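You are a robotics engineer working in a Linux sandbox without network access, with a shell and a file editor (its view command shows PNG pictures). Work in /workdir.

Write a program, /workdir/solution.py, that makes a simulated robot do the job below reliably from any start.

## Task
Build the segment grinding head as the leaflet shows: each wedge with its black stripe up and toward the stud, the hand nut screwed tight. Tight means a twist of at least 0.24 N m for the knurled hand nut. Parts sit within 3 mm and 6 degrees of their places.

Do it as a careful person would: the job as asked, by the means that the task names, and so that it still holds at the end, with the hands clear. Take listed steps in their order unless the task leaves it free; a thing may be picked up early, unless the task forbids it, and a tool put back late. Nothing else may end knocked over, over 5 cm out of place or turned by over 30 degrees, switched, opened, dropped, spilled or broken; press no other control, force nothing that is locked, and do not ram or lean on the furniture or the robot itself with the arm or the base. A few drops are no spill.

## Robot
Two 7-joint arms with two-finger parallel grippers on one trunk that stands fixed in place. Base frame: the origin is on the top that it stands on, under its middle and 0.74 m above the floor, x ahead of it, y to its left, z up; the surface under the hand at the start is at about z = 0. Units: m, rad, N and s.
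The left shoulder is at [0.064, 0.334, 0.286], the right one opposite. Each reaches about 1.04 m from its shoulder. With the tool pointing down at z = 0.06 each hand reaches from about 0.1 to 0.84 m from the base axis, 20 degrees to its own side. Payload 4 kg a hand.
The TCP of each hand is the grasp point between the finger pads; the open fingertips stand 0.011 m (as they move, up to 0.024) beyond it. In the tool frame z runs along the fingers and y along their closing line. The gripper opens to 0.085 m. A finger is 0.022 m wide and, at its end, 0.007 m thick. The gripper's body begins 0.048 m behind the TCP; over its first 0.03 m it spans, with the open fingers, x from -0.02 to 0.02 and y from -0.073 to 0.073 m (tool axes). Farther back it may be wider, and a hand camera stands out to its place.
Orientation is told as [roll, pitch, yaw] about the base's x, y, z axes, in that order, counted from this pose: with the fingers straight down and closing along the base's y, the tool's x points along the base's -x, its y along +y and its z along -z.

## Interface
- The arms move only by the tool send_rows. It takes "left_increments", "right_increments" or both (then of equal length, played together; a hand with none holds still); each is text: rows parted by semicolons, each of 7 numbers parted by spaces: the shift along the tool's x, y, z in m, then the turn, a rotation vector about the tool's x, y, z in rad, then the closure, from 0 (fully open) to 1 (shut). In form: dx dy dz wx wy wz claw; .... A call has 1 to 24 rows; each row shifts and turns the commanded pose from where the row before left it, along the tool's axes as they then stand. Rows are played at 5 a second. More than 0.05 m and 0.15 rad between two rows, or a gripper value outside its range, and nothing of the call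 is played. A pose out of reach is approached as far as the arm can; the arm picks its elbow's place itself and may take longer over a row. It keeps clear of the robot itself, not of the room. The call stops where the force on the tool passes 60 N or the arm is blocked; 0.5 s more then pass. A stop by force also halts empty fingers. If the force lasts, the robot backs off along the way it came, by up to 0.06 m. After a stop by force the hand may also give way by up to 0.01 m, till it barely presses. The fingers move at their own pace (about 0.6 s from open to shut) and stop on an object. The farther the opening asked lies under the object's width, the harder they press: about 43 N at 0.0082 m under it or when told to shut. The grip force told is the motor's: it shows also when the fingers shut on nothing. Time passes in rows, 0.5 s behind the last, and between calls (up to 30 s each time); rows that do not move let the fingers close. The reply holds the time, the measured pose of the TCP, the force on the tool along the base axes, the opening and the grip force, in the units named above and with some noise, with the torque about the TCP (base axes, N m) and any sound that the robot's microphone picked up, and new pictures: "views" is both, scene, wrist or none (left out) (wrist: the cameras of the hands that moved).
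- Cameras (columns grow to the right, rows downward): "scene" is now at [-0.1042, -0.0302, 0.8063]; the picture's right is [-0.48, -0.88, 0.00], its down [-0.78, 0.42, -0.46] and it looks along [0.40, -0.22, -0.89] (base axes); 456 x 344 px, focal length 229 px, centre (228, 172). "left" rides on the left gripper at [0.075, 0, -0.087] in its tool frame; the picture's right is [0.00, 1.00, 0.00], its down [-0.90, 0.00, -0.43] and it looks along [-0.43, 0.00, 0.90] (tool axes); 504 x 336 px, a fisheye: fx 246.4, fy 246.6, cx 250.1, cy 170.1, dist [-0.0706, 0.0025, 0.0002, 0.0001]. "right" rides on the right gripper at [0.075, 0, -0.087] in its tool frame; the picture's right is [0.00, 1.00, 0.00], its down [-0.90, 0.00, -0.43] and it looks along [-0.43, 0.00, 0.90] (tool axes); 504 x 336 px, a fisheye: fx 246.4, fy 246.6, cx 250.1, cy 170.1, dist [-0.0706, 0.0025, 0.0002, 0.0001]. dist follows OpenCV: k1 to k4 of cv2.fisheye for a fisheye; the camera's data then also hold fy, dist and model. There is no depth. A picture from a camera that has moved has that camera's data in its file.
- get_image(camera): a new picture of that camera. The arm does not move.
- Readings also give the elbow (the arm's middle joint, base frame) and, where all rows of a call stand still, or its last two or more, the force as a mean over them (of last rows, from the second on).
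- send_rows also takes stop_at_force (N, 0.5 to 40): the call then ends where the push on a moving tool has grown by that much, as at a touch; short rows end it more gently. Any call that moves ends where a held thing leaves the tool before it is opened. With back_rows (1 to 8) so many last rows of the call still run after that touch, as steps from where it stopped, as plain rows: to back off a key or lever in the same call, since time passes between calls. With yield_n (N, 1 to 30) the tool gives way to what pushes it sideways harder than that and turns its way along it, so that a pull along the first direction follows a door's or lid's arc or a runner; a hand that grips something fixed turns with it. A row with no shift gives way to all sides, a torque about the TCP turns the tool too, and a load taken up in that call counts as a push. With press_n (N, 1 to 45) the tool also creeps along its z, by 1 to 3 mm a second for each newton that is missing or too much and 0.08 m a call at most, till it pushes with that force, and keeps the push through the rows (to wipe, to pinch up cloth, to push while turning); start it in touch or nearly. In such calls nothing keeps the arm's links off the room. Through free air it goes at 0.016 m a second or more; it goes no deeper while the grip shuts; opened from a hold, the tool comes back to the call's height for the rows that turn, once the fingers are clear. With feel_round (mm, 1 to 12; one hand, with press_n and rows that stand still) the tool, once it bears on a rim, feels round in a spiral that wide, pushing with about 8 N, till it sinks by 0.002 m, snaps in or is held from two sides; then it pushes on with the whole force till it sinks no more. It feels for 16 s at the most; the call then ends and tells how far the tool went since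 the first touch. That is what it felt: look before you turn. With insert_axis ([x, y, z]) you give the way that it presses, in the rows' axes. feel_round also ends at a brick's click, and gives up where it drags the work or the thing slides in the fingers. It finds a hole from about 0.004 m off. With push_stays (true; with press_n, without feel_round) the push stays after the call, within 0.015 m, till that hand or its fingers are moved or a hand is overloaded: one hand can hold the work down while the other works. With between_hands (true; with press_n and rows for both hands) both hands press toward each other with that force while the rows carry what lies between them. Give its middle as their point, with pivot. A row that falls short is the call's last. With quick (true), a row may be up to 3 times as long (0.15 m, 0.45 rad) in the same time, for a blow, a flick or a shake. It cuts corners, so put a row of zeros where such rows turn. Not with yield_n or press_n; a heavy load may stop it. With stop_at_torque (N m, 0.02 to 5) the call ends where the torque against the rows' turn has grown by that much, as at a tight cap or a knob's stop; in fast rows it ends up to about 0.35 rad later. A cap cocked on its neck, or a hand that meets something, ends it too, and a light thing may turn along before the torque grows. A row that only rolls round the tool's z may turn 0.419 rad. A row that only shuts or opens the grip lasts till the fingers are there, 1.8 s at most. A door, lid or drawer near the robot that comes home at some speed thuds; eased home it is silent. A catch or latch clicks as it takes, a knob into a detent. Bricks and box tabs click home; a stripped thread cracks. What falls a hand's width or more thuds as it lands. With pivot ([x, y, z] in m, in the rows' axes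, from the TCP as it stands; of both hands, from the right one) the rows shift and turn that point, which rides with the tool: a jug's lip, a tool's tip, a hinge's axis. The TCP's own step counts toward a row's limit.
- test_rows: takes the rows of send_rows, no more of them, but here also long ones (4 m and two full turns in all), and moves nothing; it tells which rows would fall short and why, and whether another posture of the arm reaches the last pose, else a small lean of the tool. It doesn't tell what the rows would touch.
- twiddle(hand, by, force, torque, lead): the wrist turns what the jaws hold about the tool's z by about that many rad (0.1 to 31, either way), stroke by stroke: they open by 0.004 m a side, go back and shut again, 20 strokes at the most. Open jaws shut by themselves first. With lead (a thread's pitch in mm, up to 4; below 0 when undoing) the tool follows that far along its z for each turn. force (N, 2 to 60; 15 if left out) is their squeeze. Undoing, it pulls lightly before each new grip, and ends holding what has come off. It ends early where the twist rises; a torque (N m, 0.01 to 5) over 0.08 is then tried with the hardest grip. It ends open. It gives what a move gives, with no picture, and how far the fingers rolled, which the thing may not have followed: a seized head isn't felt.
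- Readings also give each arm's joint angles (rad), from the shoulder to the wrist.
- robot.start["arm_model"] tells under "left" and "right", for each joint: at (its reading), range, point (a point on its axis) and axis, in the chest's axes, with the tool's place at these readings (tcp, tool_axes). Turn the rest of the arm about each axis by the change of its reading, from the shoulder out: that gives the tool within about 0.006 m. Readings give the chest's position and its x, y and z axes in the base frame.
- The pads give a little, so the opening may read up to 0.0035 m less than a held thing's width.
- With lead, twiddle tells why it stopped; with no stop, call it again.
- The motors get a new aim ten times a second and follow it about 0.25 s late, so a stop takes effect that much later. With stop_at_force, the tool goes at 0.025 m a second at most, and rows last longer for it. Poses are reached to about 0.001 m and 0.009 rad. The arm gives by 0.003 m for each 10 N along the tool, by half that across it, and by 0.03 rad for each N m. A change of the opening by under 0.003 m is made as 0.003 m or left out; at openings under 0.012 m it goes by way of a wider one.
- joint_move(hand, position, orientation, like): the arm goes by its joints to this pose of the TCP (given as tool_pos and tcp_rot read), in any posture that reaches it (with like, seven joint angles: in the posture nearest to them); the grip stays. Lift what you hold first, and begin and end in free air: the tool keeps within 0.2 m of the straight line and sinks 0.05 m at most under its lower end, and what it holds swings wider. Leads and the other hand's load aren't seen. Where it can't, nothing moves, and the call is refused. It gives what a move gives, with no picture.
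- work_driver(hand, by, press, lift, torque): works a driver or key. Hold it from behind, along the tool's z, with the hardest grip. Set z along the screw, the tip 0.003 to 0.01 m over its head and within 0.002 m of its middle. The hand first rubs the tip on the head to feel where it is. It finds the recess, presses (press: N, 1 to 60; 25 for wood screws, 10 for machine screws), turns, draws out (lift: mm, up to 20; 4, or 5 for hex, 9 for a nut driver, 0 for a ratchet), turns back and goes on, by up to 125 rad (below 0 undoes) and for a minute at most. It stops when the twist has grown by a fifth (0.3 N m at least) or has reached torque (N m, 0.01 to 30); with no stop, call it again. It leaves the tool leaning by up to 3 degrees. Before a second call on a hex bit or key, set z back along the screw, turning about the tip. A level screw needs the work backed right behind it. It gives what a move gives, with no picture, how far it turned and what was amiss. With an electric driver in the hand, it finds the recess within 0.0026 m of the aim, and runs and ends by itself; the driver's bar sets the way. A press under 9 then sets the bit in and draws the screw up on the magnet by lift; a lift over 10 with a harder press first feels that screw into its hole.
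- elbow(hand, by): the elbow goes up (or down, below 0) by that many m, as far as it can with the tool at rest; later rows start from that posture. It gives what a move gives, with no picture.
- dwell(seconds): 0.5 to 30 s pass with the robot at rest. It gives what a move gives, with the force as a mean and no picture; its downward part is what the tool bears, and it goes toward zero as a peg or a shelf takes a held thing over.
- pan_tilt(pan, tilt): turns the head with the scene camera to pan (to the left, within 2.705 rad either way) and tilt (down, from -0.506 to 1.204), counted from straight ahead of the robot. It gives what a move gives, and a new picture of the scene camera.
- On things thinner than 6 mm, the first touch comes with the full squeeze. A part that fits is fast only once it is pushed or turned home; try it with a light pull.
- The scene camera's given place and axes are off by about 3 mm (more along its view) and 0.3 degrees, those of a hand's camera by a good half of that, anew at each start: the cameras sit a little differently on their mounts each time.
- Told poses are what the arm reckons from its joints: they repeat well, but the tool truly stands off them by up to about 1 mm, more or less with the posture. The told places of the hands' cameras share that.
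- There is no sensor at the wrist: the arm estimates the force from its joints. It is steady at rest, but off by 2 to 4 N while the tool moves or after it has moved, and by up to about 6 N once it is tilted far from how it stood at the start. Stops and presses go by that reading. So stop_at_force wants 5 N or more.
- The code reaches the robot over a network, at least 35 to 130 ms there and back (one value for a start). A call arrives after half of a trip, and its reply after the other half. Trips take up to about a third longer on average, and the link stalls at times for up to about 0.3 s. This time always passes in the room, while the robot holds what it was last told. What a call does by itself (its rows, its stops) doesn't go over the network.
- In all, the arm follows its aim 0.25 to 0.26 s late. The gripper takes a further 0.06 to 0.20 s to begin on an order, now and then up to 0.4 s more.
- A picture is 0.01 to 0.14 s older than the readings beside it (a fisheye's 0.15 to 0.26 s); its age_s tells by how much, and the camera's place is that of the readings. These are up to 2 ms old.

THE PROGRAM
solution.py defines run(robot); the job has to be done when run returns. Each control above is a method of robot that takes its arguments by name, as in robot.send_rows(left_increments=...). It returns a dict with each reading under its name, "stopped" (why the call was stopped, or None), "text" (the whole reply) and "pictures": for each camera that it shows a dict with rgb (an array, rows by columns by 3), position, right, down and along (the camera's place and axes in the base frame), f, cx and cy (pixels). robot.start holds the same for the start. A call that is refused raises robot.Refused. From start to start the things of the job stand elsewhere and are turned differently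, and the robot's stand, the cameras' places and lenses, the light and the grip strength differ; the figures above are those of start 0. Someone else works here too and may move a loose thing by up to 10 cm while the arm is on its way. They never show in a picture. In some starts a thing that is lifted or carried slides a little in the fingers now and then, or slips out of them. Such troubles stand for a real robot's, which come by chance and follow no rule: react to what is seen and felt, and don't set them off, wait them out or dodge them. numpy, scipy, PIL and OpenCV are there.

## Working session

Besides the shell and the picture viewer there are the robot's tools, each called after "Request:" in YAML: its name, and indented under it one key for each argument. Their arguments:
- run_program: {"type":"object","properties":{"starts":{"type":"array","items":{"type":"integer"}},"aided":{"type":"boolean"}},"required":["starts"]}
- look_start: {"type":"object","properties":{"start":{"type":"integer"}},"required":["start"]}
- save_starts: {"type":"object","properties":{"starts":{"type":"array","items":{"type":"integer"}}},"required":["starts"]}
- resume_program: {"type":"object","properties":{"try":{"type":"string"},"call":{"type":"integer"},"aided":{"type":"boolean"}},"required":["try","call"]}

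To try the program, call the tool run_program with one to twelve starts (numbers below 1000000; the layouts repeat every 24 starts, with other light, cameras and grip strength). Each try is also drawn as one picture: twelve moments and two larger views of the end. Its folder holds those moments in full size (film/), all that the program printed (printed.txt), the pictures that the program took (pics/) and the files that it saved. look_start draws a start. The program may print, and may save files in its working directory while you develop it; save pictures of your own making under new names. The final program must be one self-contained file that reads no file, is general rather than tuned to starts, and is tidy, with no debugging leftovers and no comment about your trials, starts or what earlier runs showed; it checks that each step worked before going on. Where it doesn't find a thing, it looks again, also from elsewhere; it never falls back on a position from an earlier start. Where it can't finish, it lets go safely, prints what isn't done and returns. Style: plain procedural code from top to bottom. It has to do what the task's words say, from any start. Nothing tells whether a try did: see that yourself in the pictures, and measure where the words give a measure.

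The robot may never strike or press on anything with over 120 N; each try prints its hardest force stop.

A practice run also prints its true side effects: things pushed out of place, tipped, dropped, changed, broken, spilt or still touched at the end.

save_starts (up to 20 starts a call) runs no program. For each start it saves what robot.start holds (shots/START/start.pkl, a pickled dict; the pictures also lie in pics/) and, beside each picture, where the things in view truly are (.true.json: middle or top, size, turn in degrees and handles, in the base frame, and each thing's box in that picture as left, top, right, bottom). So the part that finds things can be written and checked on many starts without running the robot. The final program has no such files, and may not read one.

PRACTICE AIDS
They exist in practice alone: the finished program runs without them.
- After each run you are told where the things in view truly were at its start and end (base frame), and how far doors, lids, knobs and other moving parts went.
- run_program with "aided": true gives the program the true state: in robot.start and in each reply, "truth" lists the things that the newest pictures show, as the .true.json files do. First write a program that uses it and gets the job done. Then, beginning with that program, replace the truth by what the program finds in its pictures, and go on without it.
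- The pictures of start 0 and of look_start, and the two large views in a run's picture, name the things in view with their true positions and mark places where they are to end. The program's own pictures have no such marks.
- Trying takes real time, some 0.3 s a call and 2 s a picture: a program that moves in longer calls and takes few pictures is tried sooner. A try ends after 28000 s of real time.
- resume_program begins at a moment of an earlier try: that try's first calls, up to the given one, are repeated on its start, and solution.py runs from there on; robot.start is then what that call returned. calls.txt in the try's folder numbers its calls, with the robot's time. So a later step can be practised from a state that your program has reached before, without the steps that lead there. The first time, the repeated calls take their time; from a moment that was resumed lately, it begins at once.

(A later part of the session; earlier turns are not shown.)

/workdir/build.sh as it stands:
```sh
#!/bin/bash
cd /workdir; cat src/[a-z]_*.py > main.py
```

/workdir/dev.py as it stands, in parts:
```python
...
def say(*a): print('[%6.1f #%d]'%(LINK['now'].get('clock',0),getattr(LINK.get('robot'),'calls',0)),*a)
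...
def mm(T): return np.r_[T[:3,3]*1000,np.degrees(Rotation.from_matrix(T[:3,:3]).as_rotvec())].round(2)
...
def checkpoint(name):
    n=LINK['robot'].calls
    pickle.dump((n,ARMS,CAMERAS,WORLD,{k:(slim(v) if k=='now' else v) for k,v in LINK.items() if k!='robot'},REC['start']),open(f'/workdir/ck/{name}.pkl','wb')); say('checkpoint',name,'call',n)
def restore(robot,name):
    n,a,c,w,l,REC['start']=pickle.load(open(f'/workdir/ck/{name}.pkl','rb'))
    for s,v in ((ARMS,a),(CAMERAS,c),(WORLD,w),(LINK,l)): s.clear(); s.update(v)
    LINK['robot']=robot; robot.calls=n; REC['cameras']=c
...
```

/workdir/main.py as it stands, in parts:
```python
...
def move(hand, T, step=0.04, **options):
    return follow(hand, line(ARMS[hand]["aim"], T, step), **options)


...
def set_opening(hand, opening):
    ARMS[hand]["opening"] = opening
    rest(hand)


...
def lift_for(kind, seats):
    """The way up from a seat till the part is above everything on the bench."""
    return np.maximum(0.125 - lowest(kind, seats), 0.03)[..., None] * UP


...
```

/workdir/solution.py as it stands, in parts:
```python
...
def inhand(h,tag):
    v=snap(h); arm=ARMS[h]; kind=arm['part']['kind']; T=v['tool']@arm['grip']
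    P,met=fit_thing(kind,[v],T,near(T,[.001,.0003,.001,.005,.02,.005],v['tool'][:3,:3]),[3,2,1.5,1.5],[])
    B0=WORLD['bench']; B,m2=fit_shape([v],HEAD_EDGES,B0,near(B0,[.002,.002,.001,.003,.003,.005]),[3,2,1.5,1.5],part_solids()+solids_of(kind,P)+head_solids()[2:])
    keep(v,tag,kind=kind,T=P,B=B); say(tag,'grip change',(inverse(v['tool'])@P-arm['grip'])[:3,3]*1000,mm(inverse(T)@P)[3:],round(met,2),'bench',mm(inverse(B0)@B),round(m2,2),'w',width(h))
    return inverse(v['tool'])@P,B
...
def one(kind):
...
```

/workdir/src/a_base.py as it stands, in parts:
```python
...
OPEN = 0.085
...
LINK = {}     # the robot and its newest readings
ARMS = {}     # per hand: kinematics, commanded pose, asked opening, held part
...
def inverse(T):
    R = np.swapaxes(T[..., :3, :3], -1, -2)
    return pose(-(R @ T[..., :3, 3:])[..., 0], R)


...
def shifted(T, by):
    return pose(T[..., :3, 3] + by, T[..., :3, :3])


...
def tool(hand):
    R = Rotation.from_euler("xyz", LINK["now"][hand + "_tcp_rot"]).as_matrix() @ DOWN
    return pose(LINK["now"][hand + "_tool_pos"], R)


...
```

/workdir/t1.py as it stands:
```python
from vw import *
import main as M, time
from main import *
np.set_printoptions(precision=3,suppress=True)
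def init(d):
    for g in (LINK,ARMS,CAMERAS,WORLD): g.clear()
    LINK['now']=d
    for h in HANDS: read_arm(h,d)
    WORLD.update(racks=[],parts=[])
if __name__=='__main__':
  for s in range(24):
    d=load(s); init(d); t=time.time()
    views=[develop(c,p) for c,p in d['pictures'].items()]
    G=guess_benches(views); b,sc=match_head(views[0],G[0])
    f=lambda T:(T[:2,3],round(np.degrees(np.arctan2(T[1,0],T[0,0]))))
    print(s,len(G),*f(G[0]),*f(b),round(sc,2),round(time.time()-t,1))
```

```bash
cd /workdir; cat dev.py; cat solution.py; cat off.py; cat kv.py
```

```text
"development wrapper: records pictures, readings and truth"
import sys,time,pickle,json,traceback; sys.path.insert(0,'/workdir')
import main as M
from main import *
np.set_printoptions(precision=4,suppress=True,linewidth=200)
REC={'views':[],'truth':[],'log':[]}
_dev=M.develop
def slim(r): return {k:v for k,v in r.items() if k not in('pictures','text','truth')}
def develop_rec(camera,raw):
    v=_dev(camera,raw); v['index']=len(REC['views']); REC['views'].append((camera,raw,slim(LINK['now']))); return v
M.develop=develop_rec
class Spy:
    def __init__(s,r): s.r=r; s.start=r.start; s.Refused=r.Refused; s.calls=0; REC['start']=slim(r.start); REC['truth'].append(r.start.get('truth'))
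    def __getattr__(s,n):
        f=getattr(s.r,n)
        def g(**k):
            s.calls+=1
            try: out=f(**k)
            except s.r.Refused as e: say('REFUSED',n,str(e)[:200]); raise
            if n=='get_image': REC['truth'].append(out.get('truth'))
            if n=='test_rows' and not out['text'].startswith('every row'): say('  test:',out['text'][:110])
            if n!='test_rows' and REC.get('loud') and (out.get('stopped') or 'as far as' in out['text']): say('  stop:',n,str(out.get('stopped'))[:150],'SHORT' if 'as far as' in out['text'] else '')
            if n=='joint_move' and REC.get('loud'): say('  jm',k['hand'])
            return out
        return g
def say(*a): print('[%6.1f #%d]'%(LINK['now'].get('clock',0),getattr(LINK.get('robot'),'calls',0)),*a)
def yaw(T): return np.degrees(np.arctan2(T[1,0],T[0,0]))
def mm(T): return np.r_[T[:3,3]*1000,np.degrees(Rotation.from_matrix(T[:3,:3]).as_rotvec())].round(2)
def dump():
    REC.update(bench=WORLD.get('bench'),hands=WORLD.get('hands'),mounts={c:v['mount'] for c,v in CAMERAS.items()})
    pickle.dump(REC,open('rec.pkl','wb'))
def guarded(f):
    def run(robot):
        t=time.process_time()
        try: f(Spy(robot))
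        except Exception: traceback.print_exc(file=sys.stdout)
        dump(); say('cpu',round(time.process_time()-t,1),'pictures',len(REC['views']))
    return run
def checkpoint(name):
    n=LINK['robot'].calls
    pickle.dump((n,ARMS,CAMERAS,WORLD,{k:(slim(v) if k=='now' else v) for k,v in LINK.items() if k!='robot'},REC['start']),open(f'/workdir/ck/{name}.pkl','wb')); say('checkpoint',name,'call',n)
def restore(robot,name):
    n,a,c,w,l,REC['start']=pickle.load(open(f'/workdir/ck/{name}.pkl','rb'))
    for s,v in ((ARMS,a),(CAMERAS,c),(WORLD,w),(LINK,l)): s.clear(); s.update(v)
    LINK['robot']=robot; robot.calls=n; REC['cameras']=c
def keep(v,tag,**k):
    REC.setdefault('kept',[]).append(dict(view={a:b for a,b in v.items() if a not in('colours','backdrop')},tag=tag,now=slim(LINK['now']),parts=[dict(p) for p in WORLD['parts']],bench=WORLD['bench'],**k))
def force(h): return np.array(LINK['now'][h+'_ft_force'])
def true_of(name):
    return [(t['centre'],t['yaw'],t['tilt']) for t in REC['truth'][-1] or [] if name in t['name']]
import sys; sys.path.insert(0,'/workdir')
from dev import *
REC['loud']=True
def pick(h,part,G,w,q):
    kind=part['kind']; T=part['pose']@G; ARMS[h]['opening']=w+SLACK
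    if not travel(h,shifted(T,approach_way(T)),q): say('no travel'); return False
    v=snap(h); P0=part['pose']; start,spread=rested(kind,P0); spread[:2]=0.001
    P,met=fit_thing(kind,[v],start,near(start,spread),[3,2,1.5],bench_solids()+part_solids([part])); keep(v,'pick',kind=kind,T=P)
    say('pick',kind,round(w,3),'refit',(P-P0)[:3,3]*1000,round(met,2)); part['pose']=P; T=P@G
    move(h,shifted(T,0.8*approach_way(T))); ok=move(h,T,stop_at_force=8); set_opening(h,0); say('shut',ok,width(h),mm(inverse(T)@tool(h)),force(h))
    off=inverse(tool(h))@T; a=np.arctan2(off[0,2],off[2,2]); ARMS[h].update(part=part,grip=pose(off[:3,3]*[1,0,1],turn(1,a))@inverse(G))
    move(h,shifted(ARMS[h]['aim'],lift_for(kind,P))); part['pose']=None
    return True
def inhand(h,tag):
    v=snap(h); arm=ARMS[h]; kind=arm['part']['kind']; T=v['tool']@arm['grip']
    P,met=fit_thing(kind,[v],T,near(T,[.001,.0003,.001,.005,.02,.005],v['tool'][:3,:3]),[3,2,1.5,1.5],[])
    B0=WORLD['bench']; B,m2=fit_shape([v],HEAD_EDGES,B0,near(B0,[.002,.002,.001,.003,.003,.005]),[3,2,1.5,1.5],part_solids()+solids_of(kind,P)+head_solids()[2:])
    keep(v,tag,kind=kind,T=P,B=B); say(tag,'grip change',(inverse(v['tool'])@P-arm['grip'])[:3,3]*1000,mm(inverse(T)@P)[3:],round(met,2),'bench',mm(inverse(B0)@B),round(m2,2),'w',width(h))
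    return inverse(v['tool'])@P,B
ENTRY=dict(pin=HEAD_TOP,sleeve=STUD_TOP,wedge=HEAD_TOP,disc=STUD_TOP,segment=HEAD_TOP,nut=STUD_TOP)
def one(kind):
    h='right'; seats=free_seats(kind); best=None
    for p in [p for p in WORLD['parts'] if p['kind']==kind and p['place'] is None][:3]:
        g,w,c,q=pick_options(h,p); b=best_pairing(h,p,g,w,c,seats,np.zeros(len(seats)))
        if best is None or b[0]<best[0]: best=(b[0],p,g[b[1]],w[b[1]],q[b[1]],b[2],b[3])
    _,p,G,w,q,seat,q2=best
    if not pick(h,p,G,w,q): return
    T=seat@inverse(ARMS[h]['grip']); travel(h,shifted(T,lift_for(kind,seat)),q2)
    grip,B=inhand(h,'high'); local=inverse(WORLD['bench'])@seat
    if kind=='pin': grip=ARMS[h]['grip']
    up=(ENTRY[kind]+0.003-lowest(kind,seat))*UP
    move(h,shifted(seat@inverse(grip),up)); grip2,B=inhand(h,'low')
    if kind=='pin': grip2=grip
    T=B@local@inverse(grip2); err=inverse(B@local)@tool(h)@grip2; say('off',mm(err))
    move(h,shifted(T,up)); say('off',mm(inverse(B@local)@tool(h)@grip2),force(h))
    ok=move(h,shifted(T,-0.012*UP),step=0.004,stop_at_force=7); say('down',mm(inverse(B@local)@tool(h)@grip2),force(h))
    if (tool(h)@grip2)[2,3]>seat[2,3]+up[2]-0.007:
        inhand(h,'stuck'); A=ARMS[h]['aim']; follow(h,np.array([A]*2),press_n=10,feel_round=3); print(LINK['now']['text'][-420:]); ARMS[h]['aim']=tool(h); say('felt',mm(inverse(B@local)@tool(h)@grip2),force(h))
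    inhand(h,'seated'); set_opening(h,w+SLACK); p['pose']=tool(h)@grip2; p['place']=int(norm(places_of(kind)[:,:3,3]-local[:3,3]).argmin()); ARMS[h]['part']=None
    move(h,shifted(ARMS[h]['aim'],0.08*UP)); keep(snap(h),'after',kind=kind,T=p['pose']); say('true',[(mm(inverse(WORLD['bench'])@pose(c))[:3],y,t) for c,y,t in true_of(kind) if norm(c-seat[:3,3])<0.03],'seat',mm(local)[:3])
@guarded
def run(robot):
    find_head(wake(robot)); survey(); take_stock(WORLD['views']); WORLD['floor']=0; checkpoint('s4')
    for kind in ('pin','sleeve','wedge','segment'): one(kind)
"offline replay of recorded pictures"
import glob
from t1 import *
def rec(run):
    f=glob.glob(f'/workdir/runs/{run}/rec.pkl')+glob.glob(f'/workdir/runs/{run}*/rec.pkl')
    R=pickle.load(open(f[0],'rb')); init(R['start']); V=[]
    for cam,raw,now in R['views']:
        LINK['now']=now; v=develop(cam,raw); v['raw']=raw['rgb']; v['now']=now; V.append(v)
    for c,m in R['mounts'].items(): CAMERAS[c]['mount']=m
    WORLD.update(bench=R['bench'],hands=R['hands'],floor=0,views=V[3:])
    return R,V
def truth(R,upto=None):
    T={}
    for t in R['truth'][:upto]:
        for th in (t or []): T[(th['name'],tuple(th['centre']))]=th
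    return list(T.values())
def sheet(ims,name='a',cols=4,k=1):
    ims=list(ims)
    while len(ims)%cols: ims.append(ims[0]*0)
    save(name,np.vstack([np.hstack(ims[i:i+cols]) for i in range(0,len(ims),cols)]),k)
def yaw(T): return np.degrees(np.arctan2(T[1,0],T[0,0]))
def mm(T): return np.r_[T[:3,3]*1000,np.degrees(Rotation.from_matrix(T[:3,:3]).as_rotvec())].round(2)
def recal(R,V):
    "calibrate again with the present constants"
    for h in R['hands']:
        vs=[v for v in V[3:] if v['camera']==h and norm(project(v,R['bench'][:3,3]+.055*UP)-[250,115])<15][:4]
        bench=WORLD['bench']; spread=np.array([0.02,0.02,1e-5,1e-5,1e-5,0.1,6e-4,6e-4,8e-4,5e-4,5e-4,5e-4])
        x,met=refine(vs,[shown_edges(v,HEAD_EDGES,bench,[]) for v in vs],lambda x,v:(nudged(bench,x),nudged(v['told'],x[6:])),12,lambda x:x/spread,[5,4,3,3,2,2,1.5])
        WORLD['bench'],CAMERAS[h]['mount']=nudged(bench,x),nudged(np.eye(4),x[6:])
def draw(v,solids=(),k=1):
    im=cv2.resize(v['raw'],None,fx=k,fy=k,interpolation=cv2.INTER_CUBIC)
    for T,half,r in solids:
        E=shape([drum(r,-half[2],half[2]) if r else block(2*half)],spacing=0.006) if half.max()<0.45 else None
        if E is None: continue
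        for p in project(v,carry(T,E[:,:3])): cv2.circle(im,tuple(((p+.5)*k-.5).round().astype(int).tolist()),0,(0,255,0),-1)
    return im
def crop(v,c,fits=(),r=0.04,size=220,solids=()):
    p=project(v,np.array(c,float)); k=size/(2*r/norm(camera_pose(v)[:3,3]-c)*246)
    A=np.array([[k,0,size/2-k*p[0]],[0,k,size/2-k*p[1]]]); im=cv2.warpAffine(np.clip(v['rgb']*1.3,0,255).astype(np.uint8),A,(size,size),flags=cv2.INTER_CUBIC)
    for E,T,own in fits:
        sh=shown_edges(v,E,T,list(own)+list(solids))
        if len(sh):
            for q in project(v,carry(T,sh[:,:3])): cv2.circle(im,tuple((A@[*q,1]).round().clip(-999,999).astype(int).tolist()),1,(0,255,0),-1)
    return im
def pf(kind,T): return (KINDS[kind]["edges"],T,solids_of(kind,T) if kind=="disc" else [])
def nearest(V,c,n): 
    vs=sorted([v for v in V if unhidden(v,np.array(c,float)[None],[])[0]],key=lambda v:norm(v['told'][:3,3]-c))[:n]
    return (vs*n)[:n]
def world(run):
    R,V=rec(run); recal(R,V); f=f'/workdir/view/stock_{run}.pkl'
    import os
    if os.path.exists(f): WORLD['parts']=pickle.load(open(f,'rb'))
    else: take_stock(V[3:]); pickle.dump(WORLD['parts'],open(f,'wb'))
    for h in HANDS: ARMS[h]['aim']=tool(h)
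    return R,V
def parked(h):
    "pretend that the hand is parked"
    side=np.sign(ARMS[h]['shoulder'][1]); T=from_polar(h,np.array([side*(1.7 if abs(yaw(WORLD['bench']))<20 or h=='left' else 2.8),.33,.36,0,0,0])); q=backward(h,T,0.)
    LINK['now']=dict(LINK['now']); LINK['now'][h+'_joint angles']=q.tolist()
from off import *
import os
def kept(run,ck=None):
    R=pickle.load(open(glob.glob(f'runs/{run}*/rec.pkl')[0],'rb'))
    for c,m in R['mounts'].items(): CAMERAS[c]={'mount':m}
    WORLD.update(bench=R['bench'],floor=0); return R['kept']
if __name__=='__main__':
    K=kept(sys.argv[1]); ims=[]; tags=sys.argv[2].split(','); kinds=sys.argv[3].split(',') if len(sys.argv)>3 else None
    for k in K:
        if k['tag'] not in tags or (kinds and k['kind'] not in kinds): continue
        fits=[pf(k['kind'],k['T'])]+([(HEAD_EDGES,k['B'],solids_of(k['kind'],k['T']))] if 'B' in k else [])
        ims.append(crop(k['view'],k['T'][:3,3]-[0,0,.005],fits,max(0.033,KINDS[k['kind']]['size'].max()*.62),400))
    sheet(ims[:16],cols=4)
```

View /workdir/start0/pics/000_scene.png

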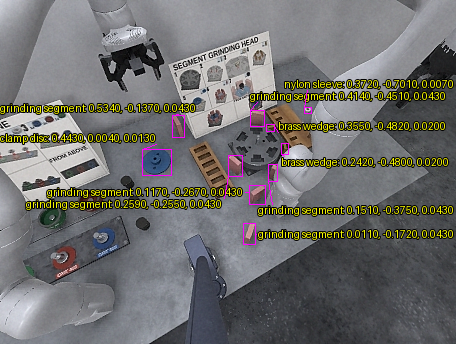

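```bash
cd /workdir; sed -i 's/^POCKET_FLOOR, WEDGE_TOP, PIN_TOP = .*/POCKET_FLOOR, WEDGE_TOP, PIN_TOP = 0.0355, 0.072, 0.085/' src/a_base.py; ./build.sh
python - <<'E'
s=open('solution.py').read()
s=s[:s.index('@guarded')]
s=s.replace("    move(h,shifted(ARMS[h]['aim'],lift_for(kind,P))); part['pose']=None\n    return True","    move(h,shifted(ARMS[h]['aim'],lift_for(kind,P))); part['pose']=None\n    if LINK['now']['stopped']:\n        print(LINK['now']['text']); set_opening(h,OPEN); print(LINK['now']['text']); ARMS[h]['part']=None; return False\n    return True")
s=s.replace("p['place'] is None][:3]","p['place'] is None and p['pose'] is not None][:3]")
s=s.replace("    _,p,G,w,q,seat,q2=best\n","    if best is None: return\n    _,p,G,w,q,seat,q2=best\n")
s=s.replace("    inhand(h,'seated'); set_opening","""    if kind=='nut':
        for k in range(3):
            r=LINK['robot'].twiddle(hand=h,by=20,force=20,torque=0.35,lead=1.75); LINK['now']=r; ARMS[h]['aim']=tool(h); print(r['text'][:900]); say('nut',mm(inverse(B@local)@tool(h)@grip2))
            if 'no stop' not in r['text']: break
    inhand(h,'seated'); set_opening""")
s+='''@guarded
def run(robot):
    restore(robot,'s4')
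    for kind in ['pin']*2+['sleeve']+['wedge']*6: one(kind)
    checkpoint('s4w')
    one('disc')
    for kind in ['segment']*6: one(kind)
    checkpoint('s4s')
    one('nut')
'''
open('solution.py','w').write(s)
E
cat runs/011_start4/calls.txt | sed -n 55,64p | cut -c1-150
```

```text
55 62.2 s get_image
56 62.3 s test_rows
57 64.3 s send_rows
58 66.6 s joint_move
59 67.4 s send_rows
60 67.4 s get_image
61 97.5 s test_rows
62 102.0 s send_rows
63 103.5 s send_rows
64 103.5 s get_image
```

Request:
resume_program:
  try: "011_start4"
  call: 60
  aided: true

```text
start 4: the program ran to its end; ended at 573 s after 413 calls; force stops 0; side effects: none; picture: runs/012_start4/film.png
truly, at the start (base frame, m): grinding segment middle [0.163, -0.354, 0.043], turned -121.0 degrees; brass wedge middle [0.178, -0.48, 0.02], turned -144.0 degrees; grinding segment middle [0.19, -0.415, 0.043], turned -87.0 degrees; brass wedge middle [0.461, -0.631, 0.02], turned 5.0 degrees; grinding segment middle [0.154, -0.187, 0.043], turned 150.0 degrees; brass wedge middle [0.102, -0.602, 0.02], turned 112.0 degrees; grinding segment middle [0.232, -0.123, 0.043], turned -178.0 degrees; brass wedge middle [0.436, -0.714, 0.02], turned 4.0 degrees; grinding segment middle [0.376, -0.297, 0.043], turned 143.0 degrees; brass wedge middle [0.495, -0.536, 0.02], turned -107.0 degrees; grinding segment middle [0.263, -0.311, 0.043], turned 138.0 degrees; brass wedge middle [0.471, -0.363, 0.02], turned 143.0 degrees; drive pin middle [0.252, -0.618, 0.029], turned 176.0 degrees; drive pin middle [0.311, -0.623, 0.029], turned 176.0 degrees; nylon sleeve middle [0.377, -0.774, 0.007], turned -41.0 degrees; clamp disc middle [0.459, -0.079, 0.013], turned -178.0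 degrees
truly, at the end (base frame, m): grinding segment middle [0.407, -0.389, 0.078], turned 30.0 degrees; brass wedge middle [0.298, -0.398, 0.05], turned 150.0 degrees; grinding segment middle [0.345, -0.353, 0.078], turned -90.0 degrees; brass wedge middle [0.392, -0.399, 0.05], turned 30.0 degrees; grinding segment middle [0.408, -0.462, 0.078], turned 150.0 degrees; brass wedge middle [0.298, -0.452, 0.05], turned -150.0 degrees; grinding segment middle [0.345, -0.497, 0.078], turned 90.0 degrees; brass wedge middle [0.391, -0.452, 0.054], turned -30.0 degrees; grinding segment middle [0.282, -0.461, 0.078], turned 30.0 degrees; brass wedge middle [0.345, -0.479, 0.05], turned -90.0 degrees; grinding segment middle [0.282, -0.389, 0.078], turned 150.0 degrees; brass wedge middle [0.345, -0.371, 0.05], turned 90.0 degrees; drive pin middle [0.345, -0.457, 0.063], turned -135.0 degrees; drive pin middle [0.346, -0.393, 0.063], turned -165.0 degrees; nylon sleeve middle [0.345, -0.424, 0.063], turned 0.0 degrees; clamp disc middle [0.345, -0.425, 0.085], turned 87.0 degrees
1  0.    0.01] 0.53 w 0.036
[ 493.6 #461] low grip change [-0.2978 -0.0367  0.3815] [0.01 0.86 0.  ] 0.28 bench [ 0.03 -0.18  0.08 -0.   -0.01 -0.01] 0.43 w 0.036
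[ 493.6 #461] off [ 1.6   0.49 13.04 -0.15  1.33  0.21]
[ 494.5 #462] off [ 0.2  -0.72 12.65 -0.21 -0.05  0.09] [-0.1  1.2  0.1]
[ 494.5 #463]   stop: send_rows stopped in row 3 (right hand): the force on the tool changed by as much as was asked; the commanded pose now lies on the row's line, as far along as t 
[ 495.6 #463] down [ 0.57 -0.17  9.55 -0.26 -0.05  0.09] [ 1.   0.8 -1.6]
[ 496.3 #465] stuck grip change [0.3938 0.027  0.084 ] [ 0.02 -0.14 -0.  ] 0.41 bench [-0.13 -0.1   0.13  0.    0.   -0.03] 0.4 w 0.0357
[ 496.3 #466]   stop: send_rows stopped in row 2 (right hand): it sank and bears again, or is held from two sides; the commanded pose is now the measured one 
1561, -0.373, 0.693]
right joints allow a turn about the tool's z of: [2.967, -6.283]
the right tool went since the first touch: [-0.0006, -0.0004, 0.0002]
chest position: [-0.0, 0.0, 0.2858]
chest axes: [[1.0, -0.0001, 0.0], [0.0001, 1.0, 0.0], [0.0, 0.0, 1.0]]
head pan, tilt: [-0.536, 0.955]
stopped in row 2 (right hand): it sank and bears again, or is held from two sides; the commanded pose is now the measured one
[ 503.2 #466] felt [-0.01  0.15  7.76 -0.14 -0.51  1.12] [-0.1  1.2 -0.3]
clock: 568.9
left_tool_pos: [-0.0031, 0.6034, 0.3598]
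left_tcp_rot: [-0.002, 0.002, 2.304]
left_ft_force: [-1.1, -0.6, -0.5]
left_mean force: [-1.03, -0.55, -0.58]
left_moment: [0.01, -0.32, -0.11]
left_gripper_width: 0.0853
left_gripper_force: 0.1
left_joint angles: [-0.932, -0.136, 0.761, 1.782, 0.091, 1.461, 2.517]
left_elbow: [0.023, 0.2919, 0.7029]
right_tool_pos: [0.3447, -0.4251, 0.1323]
right_tcp_rot: [0.022, 0.017, -1.558]
right_ft_force: [-0.7, 1.8, 0.9]
right_mean force: [-0.65, 1.52, 0.78]
right_moment: [-0.16, -0.19, -0.01]
right_gripper_width: 0.0536
right_gripper_force: 0.1
right_joint angles: [0.649, 1.009, 1.82, 2.271, -1.009, 1.405, -3.06]
right_elbow: [0.3541, -0.123, 0.5049]
chest position: [-0.0, 0.0, 0.2858]
chest axes: [[1.0, 0.0, 0.0], [0.0, 1.0, 0.0], [0.0, 0.0, 1.0]]
head pan, tilt: [-0.536, 0.955]
fingers rolled: 15.184
strokes: 6
[ 568.9 #467] nut [   0.71   -0.75    5.34    3.     -0.93 -149.02]
[ 570.5 #469] seated grip change [ 0.6786 -0.192   0.1836] [ 0.02 -0.89 -0.  ] 0.39 bench [ 0.48 -0.08  0.52  0.   -0.02  0.06] 0.83 w 0.0357
[ 573.3 #473] true [] seat [  0.  -0. 108.]
[ 573.3 #473] cpu 21.5 pictures 88
```

```bash
cd /workdir; grep -v -e '^left' -e '^right' -e '^chest' -e '^head pan' runs/012_start4/printed.txt | grep -v -e ' off ' -e 'stop: send_rows stopped in row' | cut -c1-190 | head -150
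```

```text
[  73.7 #64] pick pin 0.01 refit [-0.31    0.3672 -1.3426] 0.56
[  78.3 #67] shut True 0.0099 [ 0.05 -0.14  0.    0.01 -0.22 -0.27] [ 0.3 -0.4  0.4]
[  82.4 #72] high grip change [-0.4611 -0.0268 -0.378 ] [ 0.25 -0.08 -0.  ] 0.41 bench [-0.39  0.22  0.53 -0.05 -0.06  0.09] 0.8 w 0.0099
[  84.3 #75] low grip change [-0.6288 -0.0635 -0.5713] [ 0.38 -0.1   0.  ] 0.57 bench [-0.49  0.05  0.61 -0.02 -0.02  0.04] 0.89 w 0.0099
[  87.2 #77] down [ 0.38 -0.44 -2.   -0.01 -0.1   0.1 ] [ 0.1 -0.3  1.5]
[  87.9 #79] seated grip change [-0.5938 -0.0294 -0.5154] [ 0.28 -0.08 -0.  ] 0.34 bench [-0.8   0.06  0.62 -0.03 -0.01  0.06] 0.86 w 0.0099
[  90.9 #83] true [(array([ 0.8, 32.3, 63. ]), -165.0, 0)] seat [ 0.  32.  62.5]
[  95.8 #87] pick pin 0.01 refit [-0.3571  0.6702 -1.5369] 0.51
[ 100.5 #90] shut True 0.0099 [-0.61 -0.6  -0.6  -0.11  0.12  0.04] [ 0.1 -0.7  0.4]
[ 104.6 #95] high grip change [-0.8999 -0.038  -0.7006] [-0.04  0.03  0.  ] 0.77 bench [ 0.01  0.08  0.09 -0.07 -0.07  0.08] 0.78 w 0.0099
[ 106.4 #98] low grip change [-0.8727 -0.0146 -0.6688] [ 0.17 -0.18 -0.  ] 0.28 bench [-0.39  0.17  0.45 -0.09 -0.05  0.07] 0.8 w 0.0099
[ 109.3 #100] down [-0.07 -0.46 -2.4   0.18 -0.27 -0.16] [-0.3  0.6  1.3]
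[ 110.1 #102] seated grip change [-0.8827 -0.0555 -0.7602] [ 0.3  -0.33 -0.  ] 0.57 bench [-0.48  0.36  0.51 -0.05 -0.04  0.05] 0.82 w 0.0099
[ 113.0 #106] true [(array([  1.03, -31.7 ,  63.  ]), -135.0, 0)] seat [  0.  -32.   62.5]
[ 117.9 #110] pick sleeve 0.028 refit [ 0.5597 -0.0001  0.0069] 0.74
[ 122.6 #113] shut True 0.0267 [ 0.14 -0.3  -1.51 -0.12 -0.29 -0.3 ] [-0.7  0.1  0.2]
[ 127.2 #118] high grip change [ 0.1297 -0.1111  0.3703] [0.06 0.1  0.  ] 0.59 bench [-0.49  0.08  0.22 -0.06 -0.03  0.08] 0.81 w 0.0267
[ 128.9 #121] low grip change [-0.0117 -0.2237  0.0449] [-0.1  -0.18  0.  ] 0.58 bench [-0.57  0.02  0.23 -0.05 -0.07  0.07] 0.8 w 0.0267
[ 133.6 #123] down [ 0.45  0.8  -0.47 -0.41 -0.39 -0.04] [-0.3 -0.6  1.2]
[ 134.3 #125] seated grip change [ 0.0744 -0.1151  0.1037] [ 0.04  0.03 -0.  ] 0.35 bench [-0.73  0.05  0.42  0.   -0.07  0.12] 0.84 w 0.0267
[ 137.5 #129] true [(array([ 0.91,  1.3 , 63.  ]), 0.0, 0)] seat [ 0.   0.  62.5]
[ 140.9 #133] pick wedge 0.03 refit [-0.5208 -0.3245 -0.0084] 0.76
[ 145.8 #136] shut True 0.0299 [ 1.56 -0.44 -0.29 -0.29  0.18  0.14] [ 0.8 -0.6  0.7]
[ 150.1 #141] high grip change [-0.296  -0.1059 -0.3064] [0.02 1.26 0.  ] 0.76 bench [-0.48  0.16  0.58 -0.06 -0.05  0.14] 0.79 w 0.0299
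[ 151.9 #144] low grip change [-0.1759 -0.0072 -0.2334] [ 0.    1.33 -0.  ] 0.74 bench [-0.67  0.23  0.14 -0.01 -0.01  0.07] 0.78 w 0.0299
[ 153.9 #146] down [ 0.76  1.48 24.05  0.07 -0.11  0.24] [-0.3 -0.5 -1.1]
[ 154.7 #148] stuck grip change [-0.5315 -0.1727 -0.292 ] [0.04 1.19 0.01] 0.76 bench [-0.51  0.03  0.35 -0.   -0.01  0.03] 0.75 w 0.0299
lbow: [0.2098, -0.33, 0.6791]
the right tool went since the first touch: [0.0018, 0.0018, -0.021]
stopped in row 2 (right hand): it sank and bears again, or is held from two sides; the commanded pose is now the measured one
[ 159.3 #149] felt [ 2.8  -0.57  3.13 -0.39 -0.69  0.34] [-0.4  0.   0.8]
[ 160.1 #151] seated grip change [-0.2647 -0.1873 -0.0999] [0.06 1.37 0.03] 0.73 bench [-0.72  0.3   0.38  0.   -0.02  0.01] 0.63 w 0.0299
[ 162.9 #155] true [(array([ 0.72, 55.3 , 54.  ]), 92.0, 16)] seat [ 0.  55.1 52. ]
[ 166.6 #158]   jm right
[ 169.8 #160] pick wedge 0.03 refit [ 0.4325  0.7049 -0.0058] 0.75
[ 174.6 #163] shut True 0.0299 [-0.18  0.11  0.11 -0.11 -0.11 -0.11] [-0.6 -0.1 -0.9]
[ 178.7 #168] high grip change [-0.2533 -0.172   0.3108] [0.04 1.41 0.02] 0.77 bench [ 0.29  0.23  0.7  -0.05  0.05  0.07] 0.72 w 0.0299
[ 180.6 #171] low grip change [-0.3228 -0.1981  0.0805] [ 0.03  1.08 -0.  ] 0.77 bench [-0.26  0.6   0.09 -0.03  0.    0.05] 0.74 w 0.0299
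[ 183.7 #173] down [-0.37  0.31  2.43  0.22 -0.08 -0.13] [-0.6 -1.6 -0.7]
[ 184.5 #175] seated grip change [-0.4456 -0.1651  0.1906] [0.03 1.22 0.01] 0.82 bench [-0.28  0.74  0.23 -0.03 -0.01  0.03] 0.81 w 0.0299
[ 187.5 #179] true [(array([47.82, 26.47, 50.  ]), 30.0, 0)] seat [47.72 27.55 52.  ]
[ 193.0 #183] pick wedge 0.03 refit [0.1844 0.9619 0.004 ] 0.81
[ 197.8 #186] shut True 0.0299 [ 0.86 -0.21 -1.59 -0.11 -0.17 -0.33] [ 0.9 -0.2  1.4]
[ 201.7 #191] high grip change [-0.2833 -0.1006  0.4002] [0.02 0.87 0.01] 0.86 bench [ 0.51 -0.06  0.81  0.03  0.04  0.07] 0.71 w 0.0299
[ 203.5 #194] low grip change [-0.205  -0.0635  0.1034] [0.02 0.58 0.01] 0.8 bench [ 0.32  0.01  0.49 -0.03  0.03 -0.02] 0.67 w 0.0299
[ 206.7 #196] down [ 0.68 -0.23  2.69 -0.34 -0.12  0.12] [-0.4 -0.3  0.8]
[ 207.4 #198] seated grip change [-0.0969 -0.0325 -0.0759] [0.01 0.61 0.01] 0.85 bench [ 0.32  0.12  0.55 -0.06  0.02 -0.02] 0.75 w 0.0299
[ 210.2 #202] true [(array([ 48.01, -26.53,  54.  ]), -30.0, 11)] seat [ 47.72 -27.55  52.  ]
[ 214.4 #206] pick wedge 0.03 refit [-0.8681  0.8623 -0.0829] 0.77
[ 219.1 #209] shut True 0.0299 [ 0.26  0.05 -0.19 -0.12  0.   -0.09] [0.1 0.1 1.2]
[ 222.6 #214] high grip change [-0.6052 -0.1266  0.1317] [0.03 1.04 0.02] 0.85 bench [ 0.31 -0.36  0.15  0.12  0.01  0.1 ] 0.75 w 0.0299
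[ 224.4 #217] low grip change [ 0.3915 -0.0557 -0.2376] [ 0.01 -0.58 -0.01] 0.74 bench [ 0.29 -0.24  0.08 -0.    0.02  0.05] 0.8 w 0.0299
[ 227.7 #219] down [-0.43 -0.09 -1.64  0.2   0.05  0.04] [ 0.  -0.1  1.7]
[ 228.5 #221] seated grip change [ 0.2258 -0.0759 -0.0196] [0.01 0.34 0.01] 0.54 bench [ 0.35 -0.43  0.24 -0.01  0.01  0.12] 0.79 w 0.0299
[ 231.4 #225] true [(array([  1.11, -53.7 ,  50.  ]), -90.0, 0)] seat [  0.  -55.1  52. ]
[ 234.0 #228]   jm right
[ 236.4 #229]   jm right
[ 239.5 #231] pick wedge 0.03 refit [0.449  0.3477 0.0192] 0.77
[ 244.5 #234] shut True 0.0299 [ 0.08 -0.33  0.11 -0.17 -0.11 -0.21] [0.8 0.5 0.6]
[ 249.1 #238]   jm right
[ 251.6 #239]   jm right
[ 254.8 #241] high grip change [ 0.2494 -0.1343  0.4853] [-0.03 -0.29 -0.01] 0.73 bench [-0.23  0.18 -0.01 -0.06 -0.01  0.02] 0.73 w 0.0299
[ 256.7 #244] low grip change [ 0.5876 -0.0731  0.6402] [-0.    0.43 -0.02] 0.66 bench [ 0.06  0.13  0.35 -0.13 -0.01  0.01] 0.71 w 0.0299
[ 259.7 #246] down [ 0.28 -0.04  4.64 -0.24  0.19 -0.06] [0.5 1.4 0.5]
[ 260.4 #248] seated grip change [ 0.5298 -0.0052  0.1416] [-0.   -0.41  0.  ] 0.43 bench [-0.07  0.33  0.21 -0.19 -0.02  0.05] 0.71 w 0.0299
[ 263.4 #252] true [(array([-45.98, -26.87,  54.  ]), -150.0, 11)] seat [-47.72 -27.55  52.  ]
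[ 267.9 #256] pick wedge 0.014 refit [ 1.3328 -0.3509 -1.5484] 0.7
[ 272.9 #259] shut True 0.0157 [ 0.7   0.2   0.2   0.33 -0.44  0.09] [-0.5 -0.9  0.4]
[ 277.5 #264] high grip change [-0.134   0.1593 -0.2694] [-0.3   0.02 -0.05] 0.47 bench [-0.18  0.12  0.89 -0.06 -0.03  0.08] 0.74 w 0.0157
[ 279.3 #267] low grip change [-0.1655 -0.0346 -0.1133] [-0.21  0.07 -0.03] 0.34 bench [-0.21  0.37  0.9  -0.05 -0.04  0.05] 0.77 w 0.0157
[ 282.6 #269] down [ 0.73  0.47 -3.81  0.19 -0.11  0.05] [ 0.2 -0.1  0.2]
[ 283.4 #271] seated grip change [-0.3553 -0.202  -0.3481] [0.08 0.06 0.03] 0.36 bench [-0.54  0.32  0.93 -0.05 -0.1   0.01] 0.77 w 0.0157
[ 286.9 #275] true [(array([-46.18,  27.13,  50.  ]), 150.0, 0)] seat [-47.72  27.55  52.  ]
[ 286.9 #275] checkpoint s4w call 275
[ 293.1 #279] pick disc 0.036 refit [-1.0995  0.0511 -0.0292] 0.59
[ 298.2 #282] shut True 0.038 [-0.06  0.32  0.84  0.11 -0.28 -0.26] [ 0.2 -1.   1.9]
[ 303.6 #287] high grip change [ 0.1003 -0.3275  0.4719] [-0.48 -0.73 -0.04] 0.58 bench [-0.18  0.16  0.45 -0.   -0.05  0.14] 0.75 w 0.038
[ 305.2 #290] low grip change [-0.0024 -0.4147  0.7975] [-0.4  -0.6  -0.03] 0.54 bench [-0.34  0.38  0.55 -0.04 -0.03  0.08] 0.73 w 0.038
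[ 308.9 #292] down [-0.34  0.66  3.99  0.1  -0.21  0.12] [-0.9  1.8 -2.1]
[ 309.7 #294] seated grip change [-0.3459 -0.2502  0.7443] [-0.78 -1.21 -0.03] 0.55 bench [-0.38  0.16  0.51 -0.05 -0.02  0.06] 0.76 w 0.038
[ 312.7 #298] true [(array([ 0.92,  0.3 , 88.  ]), 87.0, 0)] seat [ 0.  0. 85.]
[ 317.5 #302] pick segment 0.05 refit [-1.1661 -0.3864  0.0172] 0.58
[ 322.8 #305] shut True 0.0499 [0.8  0.28 0.1  0.12 0.12 0.08] [ 0.3 -0.4  0. ]
[ 328.5 #310] high grip change [ 0.5173 -0.1324 -0.7331] [ 0.01 -0.69 -0.02] 0.49 bench [ 0.22  0.25 -0.32 -0.03  0.    0.06] 0.77 w 0.0499
[ 330.4 #313] low grip change [ 0.8417 -0.0917 -0.5776] [-0.   -0.   -0.03] 0.5 bench [ 0.04  0.22  0.07 -0.04 -0.01  0.  ] 0.76 w 0.0499
[ 333.4 #315] down [-0.55  0.01 -0.09 -0.04 -0.11  0.06] [2.7 0.9 2.7]
[ 334.2 #317] seated grip change [ 0.5622 -0.3355 -0.5629] [-0.01 -0.19 -0.03] 0.37 bench [ 0.16  0.24  0.07 -0.05  0.01  0.06] 0.73 w 0.0499
[ 337.0 #321] true [(array([-61.95, -35.93,  78.  ]), 30.0, 0)] seat [-62.35 -36.    78.  ]
[ 340.3 #325] pick segment 0.018 refit [-0.6454  0.7291 -0.0178] 0.52
[ 345.1 #328] shut True 0.018 [-0.5  -0.7   0.39  0.03  0.1   0.08] [-1.2  1.2 -0.4]
[ 348.5 #333] high grip change [-0.4939  0.0647 -0.3486] [ 0.45  0.02 -0.04] 0.34 bench [-0.36  0.33  0.68 -0.09 -0.05  0.1 ] 0.74 w 0.018
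[ 350.5 #336] low grip change [ 0.1599 -0.3015 -0.2329] [0.27 0.03 0.11] 0.35 bench [-0.27  0.55  0.39 -0.1  -0.03  0.05] 0.7 w 0.018
[ 353.4 #338] down [-0.78 -0.47  2.    0.22 -0.    0.03] [0.6 0.8 1. ]
[ 354.2 #340] seated grip change [ 0.2607 -0.2213 -0.3275] [ 0.34 -0.02  0.07] 0.33 bench [-0.4   0.2   0.26 -0.08 -0.07  0.04] 0.67 w 0.018
[ 357.1 #344] true [(array([-62.21,  36.07,  78.  ]), 150.0, 0)] seat [-62.35  36.    78.  ]
[ 361.0 #348] pick segment 0.018 refit [-0.4538  0.2306 -0.01  ] 0.51
[ 365.6 #351] shut True 0.018 [ 0.65  0.75  0.71 -0.16 -0.18  0.03] [ 0.7 -0.2  0.3]
[ 371.8 #356] high grip change [-0.3612 -0.1534 -0.3128] [-0.88  0.05  0.08] 0.34 bench [ 0.16  0.14 -0.26  0.    0.01  0.17] 0.68 w 0.018
[ 373.6 #359] low grip change [-0.4144 -0.2528 -0.1283] [-0.84  0.01  0.09] 0.39 bench [ 0.28  0.04  0.21 -0.02  0.03  0.15] 0.67 w 0.018
[ 376.7 #361] down [-0.15 -0.5  -0.56  0.05 -0.   -0.17] [ 0.2  1.  -1.9]
[ 377.5 #363] seated grip change [ 0.0251 -0.368  -0.3603] [-0.46 -0.04  0.15] 0.31 bench [-0.35  0.51 -0.36 -0.04  0.03  0.15] 0.72 w 0.018
[ 380.5 #367] true [(array([ 64.05, -36.47,  78.  ]), 150.0, 0)] seat [ 62.35 -36.    78.  ]
[ 386.4 #371] pick segment 0.018 refit [-0.4838  0.5675  0.0125] 0.56
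[ 391.0 #374] shut True 0.018 [-0.66 -0.02  2.16  0.   -0.11  0.17] [-0.4  0.2 -0.3]
[ 396.5 #379] high grip change [ 0.1929 -0.1232 -0.6827] [-1.48 -0.08  0.04] 0.46 bench [-0.23 -0.17 -0.38 -0.03 -0.01  0.08] 0.78 w 0.018
[ 398.3 #382] low grip change [ 0.507  -0.2352 -0.6453] [ 0.54 -0.12  0.08] 0.49 bench [-0.37 -1.02  1.16  0.06  0.02  0.02] 0.73 w 0.018
[ 400.4 #384] down [ 0.48 -0.54 19.94 -0.01 -0.35  0.06] [-0.1  0.8  0.4]
[ 401.2 #386] stuck grip change [-0.3224 -0.2009 -0.0857] [-0.23 -0.06  0.06] 0.44 bench [0.15 0.22 0.04 0.03 0.06 0.07] 0.69 w 0.018
elbow: [0.1704, -0.427, 0.68]
the right tool went since the first touch: [0.0024, 0.0028, -0.0211]
stopped in row 2 (right hand): it sank and bears again, or is held from two sides; the commanded pose is now the measured one
[ 408.5 #387] felt [-2.16  2.33 -1.05  0.68 -0.86  0.29] [-1.1 -0.7  0.6]
[ 409.2 #389] seated grip change [ 0.2685 -0.2225 -0.3657] [ 0.11 -0.06  0.08] 0.34 bench [-0.   -0.87  1.04  0.04 -0.01 -0.06] 0.62 w 0.018
[ 412.2 #393] true [(array([  1.18, -71.7 ,  78.  ]), 90.0, 0)] seat [  0. -72.  78.]
[ 415.2 #397] pick segment 0.018 refit [-0.4436  0.3068 -0.0031] 0.57
[ 419.8 #400] shut True 0.018 [-0.11 -0.58  0.05  0.22  0.22 -0.02] [-0.3 -0.4  0.2]
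[ 424.0 #405] high grip change [ 0.1358  0.087  -0.0987] [-0.59 -0.1  -0.04] 0.37 bench [-0.29  0.07 -0.26 -0.04  0.06  0.03] 0.7 w 0.018
[ 425.9 #408] low grip change [-0.2481  0.1332  0.075 ] [ 0.18 -0.05 -0.06] 0.34 bench [-0.01  0.06 -0.19 -0.06  0.06  0.04] 0.68 w 0.018
[ 428.9 #410] down [ 0.02  0.31 -0.44  0.24  0.01 -0.21] [-0.2  0.   1.4]
[ 429.6 #412] seated grip change [ 0.2434 -0.1741 -0.5088] [ 0.39 -0.03  0.05] 0.35 bench [ 0.21  0.36 -0.34 -0.04  0.    0.05] 0.72 w 0.018
[ 432.6 #416] true [(array([ 0.66, 72.3 , 78.  ]), -90.0, 0)] seat [ 0. 72. 78.]
[ 438.3 #420] pick segment 0.018 refit [-0.7407 -0.0539 -0.0093] 0.58
[ 442.9 #423] shut True 0.018 [ 0.86 -1.08 -0.49  0.22  0.08 -0.18] [-0.7 -0.3  0.7]
[ 451.2 #428]   jm right
[ 455.0 #429]   jm right
[ 459.4 #431] high grip change [ 0.085  -0.0403  0.0615] [-0.05 -0.02  0.01] 0.49 bench [-1.38 -0.35  0.24 -0.01 -0.    0.03] 0.59 w 0.018
[ 461.2 #434] low grip change [-0.0431 -0.0896 -0.1217] [ 0.07 -0.06  0.02] 0.48 bench [-0.18 -0.44  0.79 -0.02  0.04  0.09] 0.62 w 0.018
[ 464.3 #436] down [-0.29  0.03 -1.45  0.07  0.14  0.03] [-0.6 -1.6  1. ]
[ 465.0 #438] seated grip change [ 0.0594 -0.0107 -0.0495] [-0.09 -0.    0.  ] 0.46 bench [-0.21 -0.33  0.77 -0.02  0.04  0.05] 0.67 w 0.018
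[ 468.1 #442] true [(array([62.79, 36.53, 78.  ]), 30.0, 0)] seat [62.35 36.   78.  ]
[ 468.1 #442] checkpoint s4s call 442
[ 471.9 #445]   jm right
[ 474.7 #446]   jm right
[ 478.0 #448] pick nut 0.036 refit [ 0.2782  0.1741 -0.0103] 0.61
[ 483.1 #451] shut True 0.036 [ 0.2  -0.13 -0.   -0.11 -0.11  0.03] [-1.2 -0.2  0.7]
[ 486.4 #455]   jm right
[ 488.9 #456]   jm right
[ 491.9 #458] high grip change [ 0.608  -0.1087  0.0534] [ 0.03 -0.58  0.  ] 0.41 bench [ 0.1  -0.13  0.42  0.01  0.    0.01] 0.53 w 0.036
[ 493.6 #461] low grip change [-0.2978 -0.0367  0.3815] [0.01 0.86 0.  ] 0.28 bench [ 0.03 -0.18  0.08 -0.   -0.01 -0.01] 0.43 w 0.036
[ 495.6 #463] down [ 0.57 -0.17  9.55 -0.26 -0.05  0.09] [ 1.   0.8 -1.6]
[ 496.3 #465] stuck grip change [0.3938 0.027  0.084 ] [ 0.02 -0.14 -0.  ] 0.41 bench [-0.13 -0.1   0.13  0.    0.   -0.03] 0.4 w 0.0357
1561, -0.373, 0.693]
the right tool went since the first touch: [-0.0006, -0.0004, 0.0002]
stopped in row 2 (right hand): it sank and bears again, or is held from two sides; the commanded pose is now the measured one
[ 503.2 #466] felt [-0.01  0.15  7.76 -0.14 -0.51  1.12] [-0.1  1.2 -0.3]
clock: 568.9
fingers rolled: 15.184
strokes: 6
[ 568.9 #467] nut [   0.71   -0.75    5.34    3.     -0.93 -149.02]
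[ 570.5 #469] seated grip change [ 0.6786 -0.192   0.1836] [ 0.02 -0.89 -0.  ] 0.39 bench [ 0.48 -0.08  0.52  0.   -0.02  0.06] 0.83 w 0.0357
```

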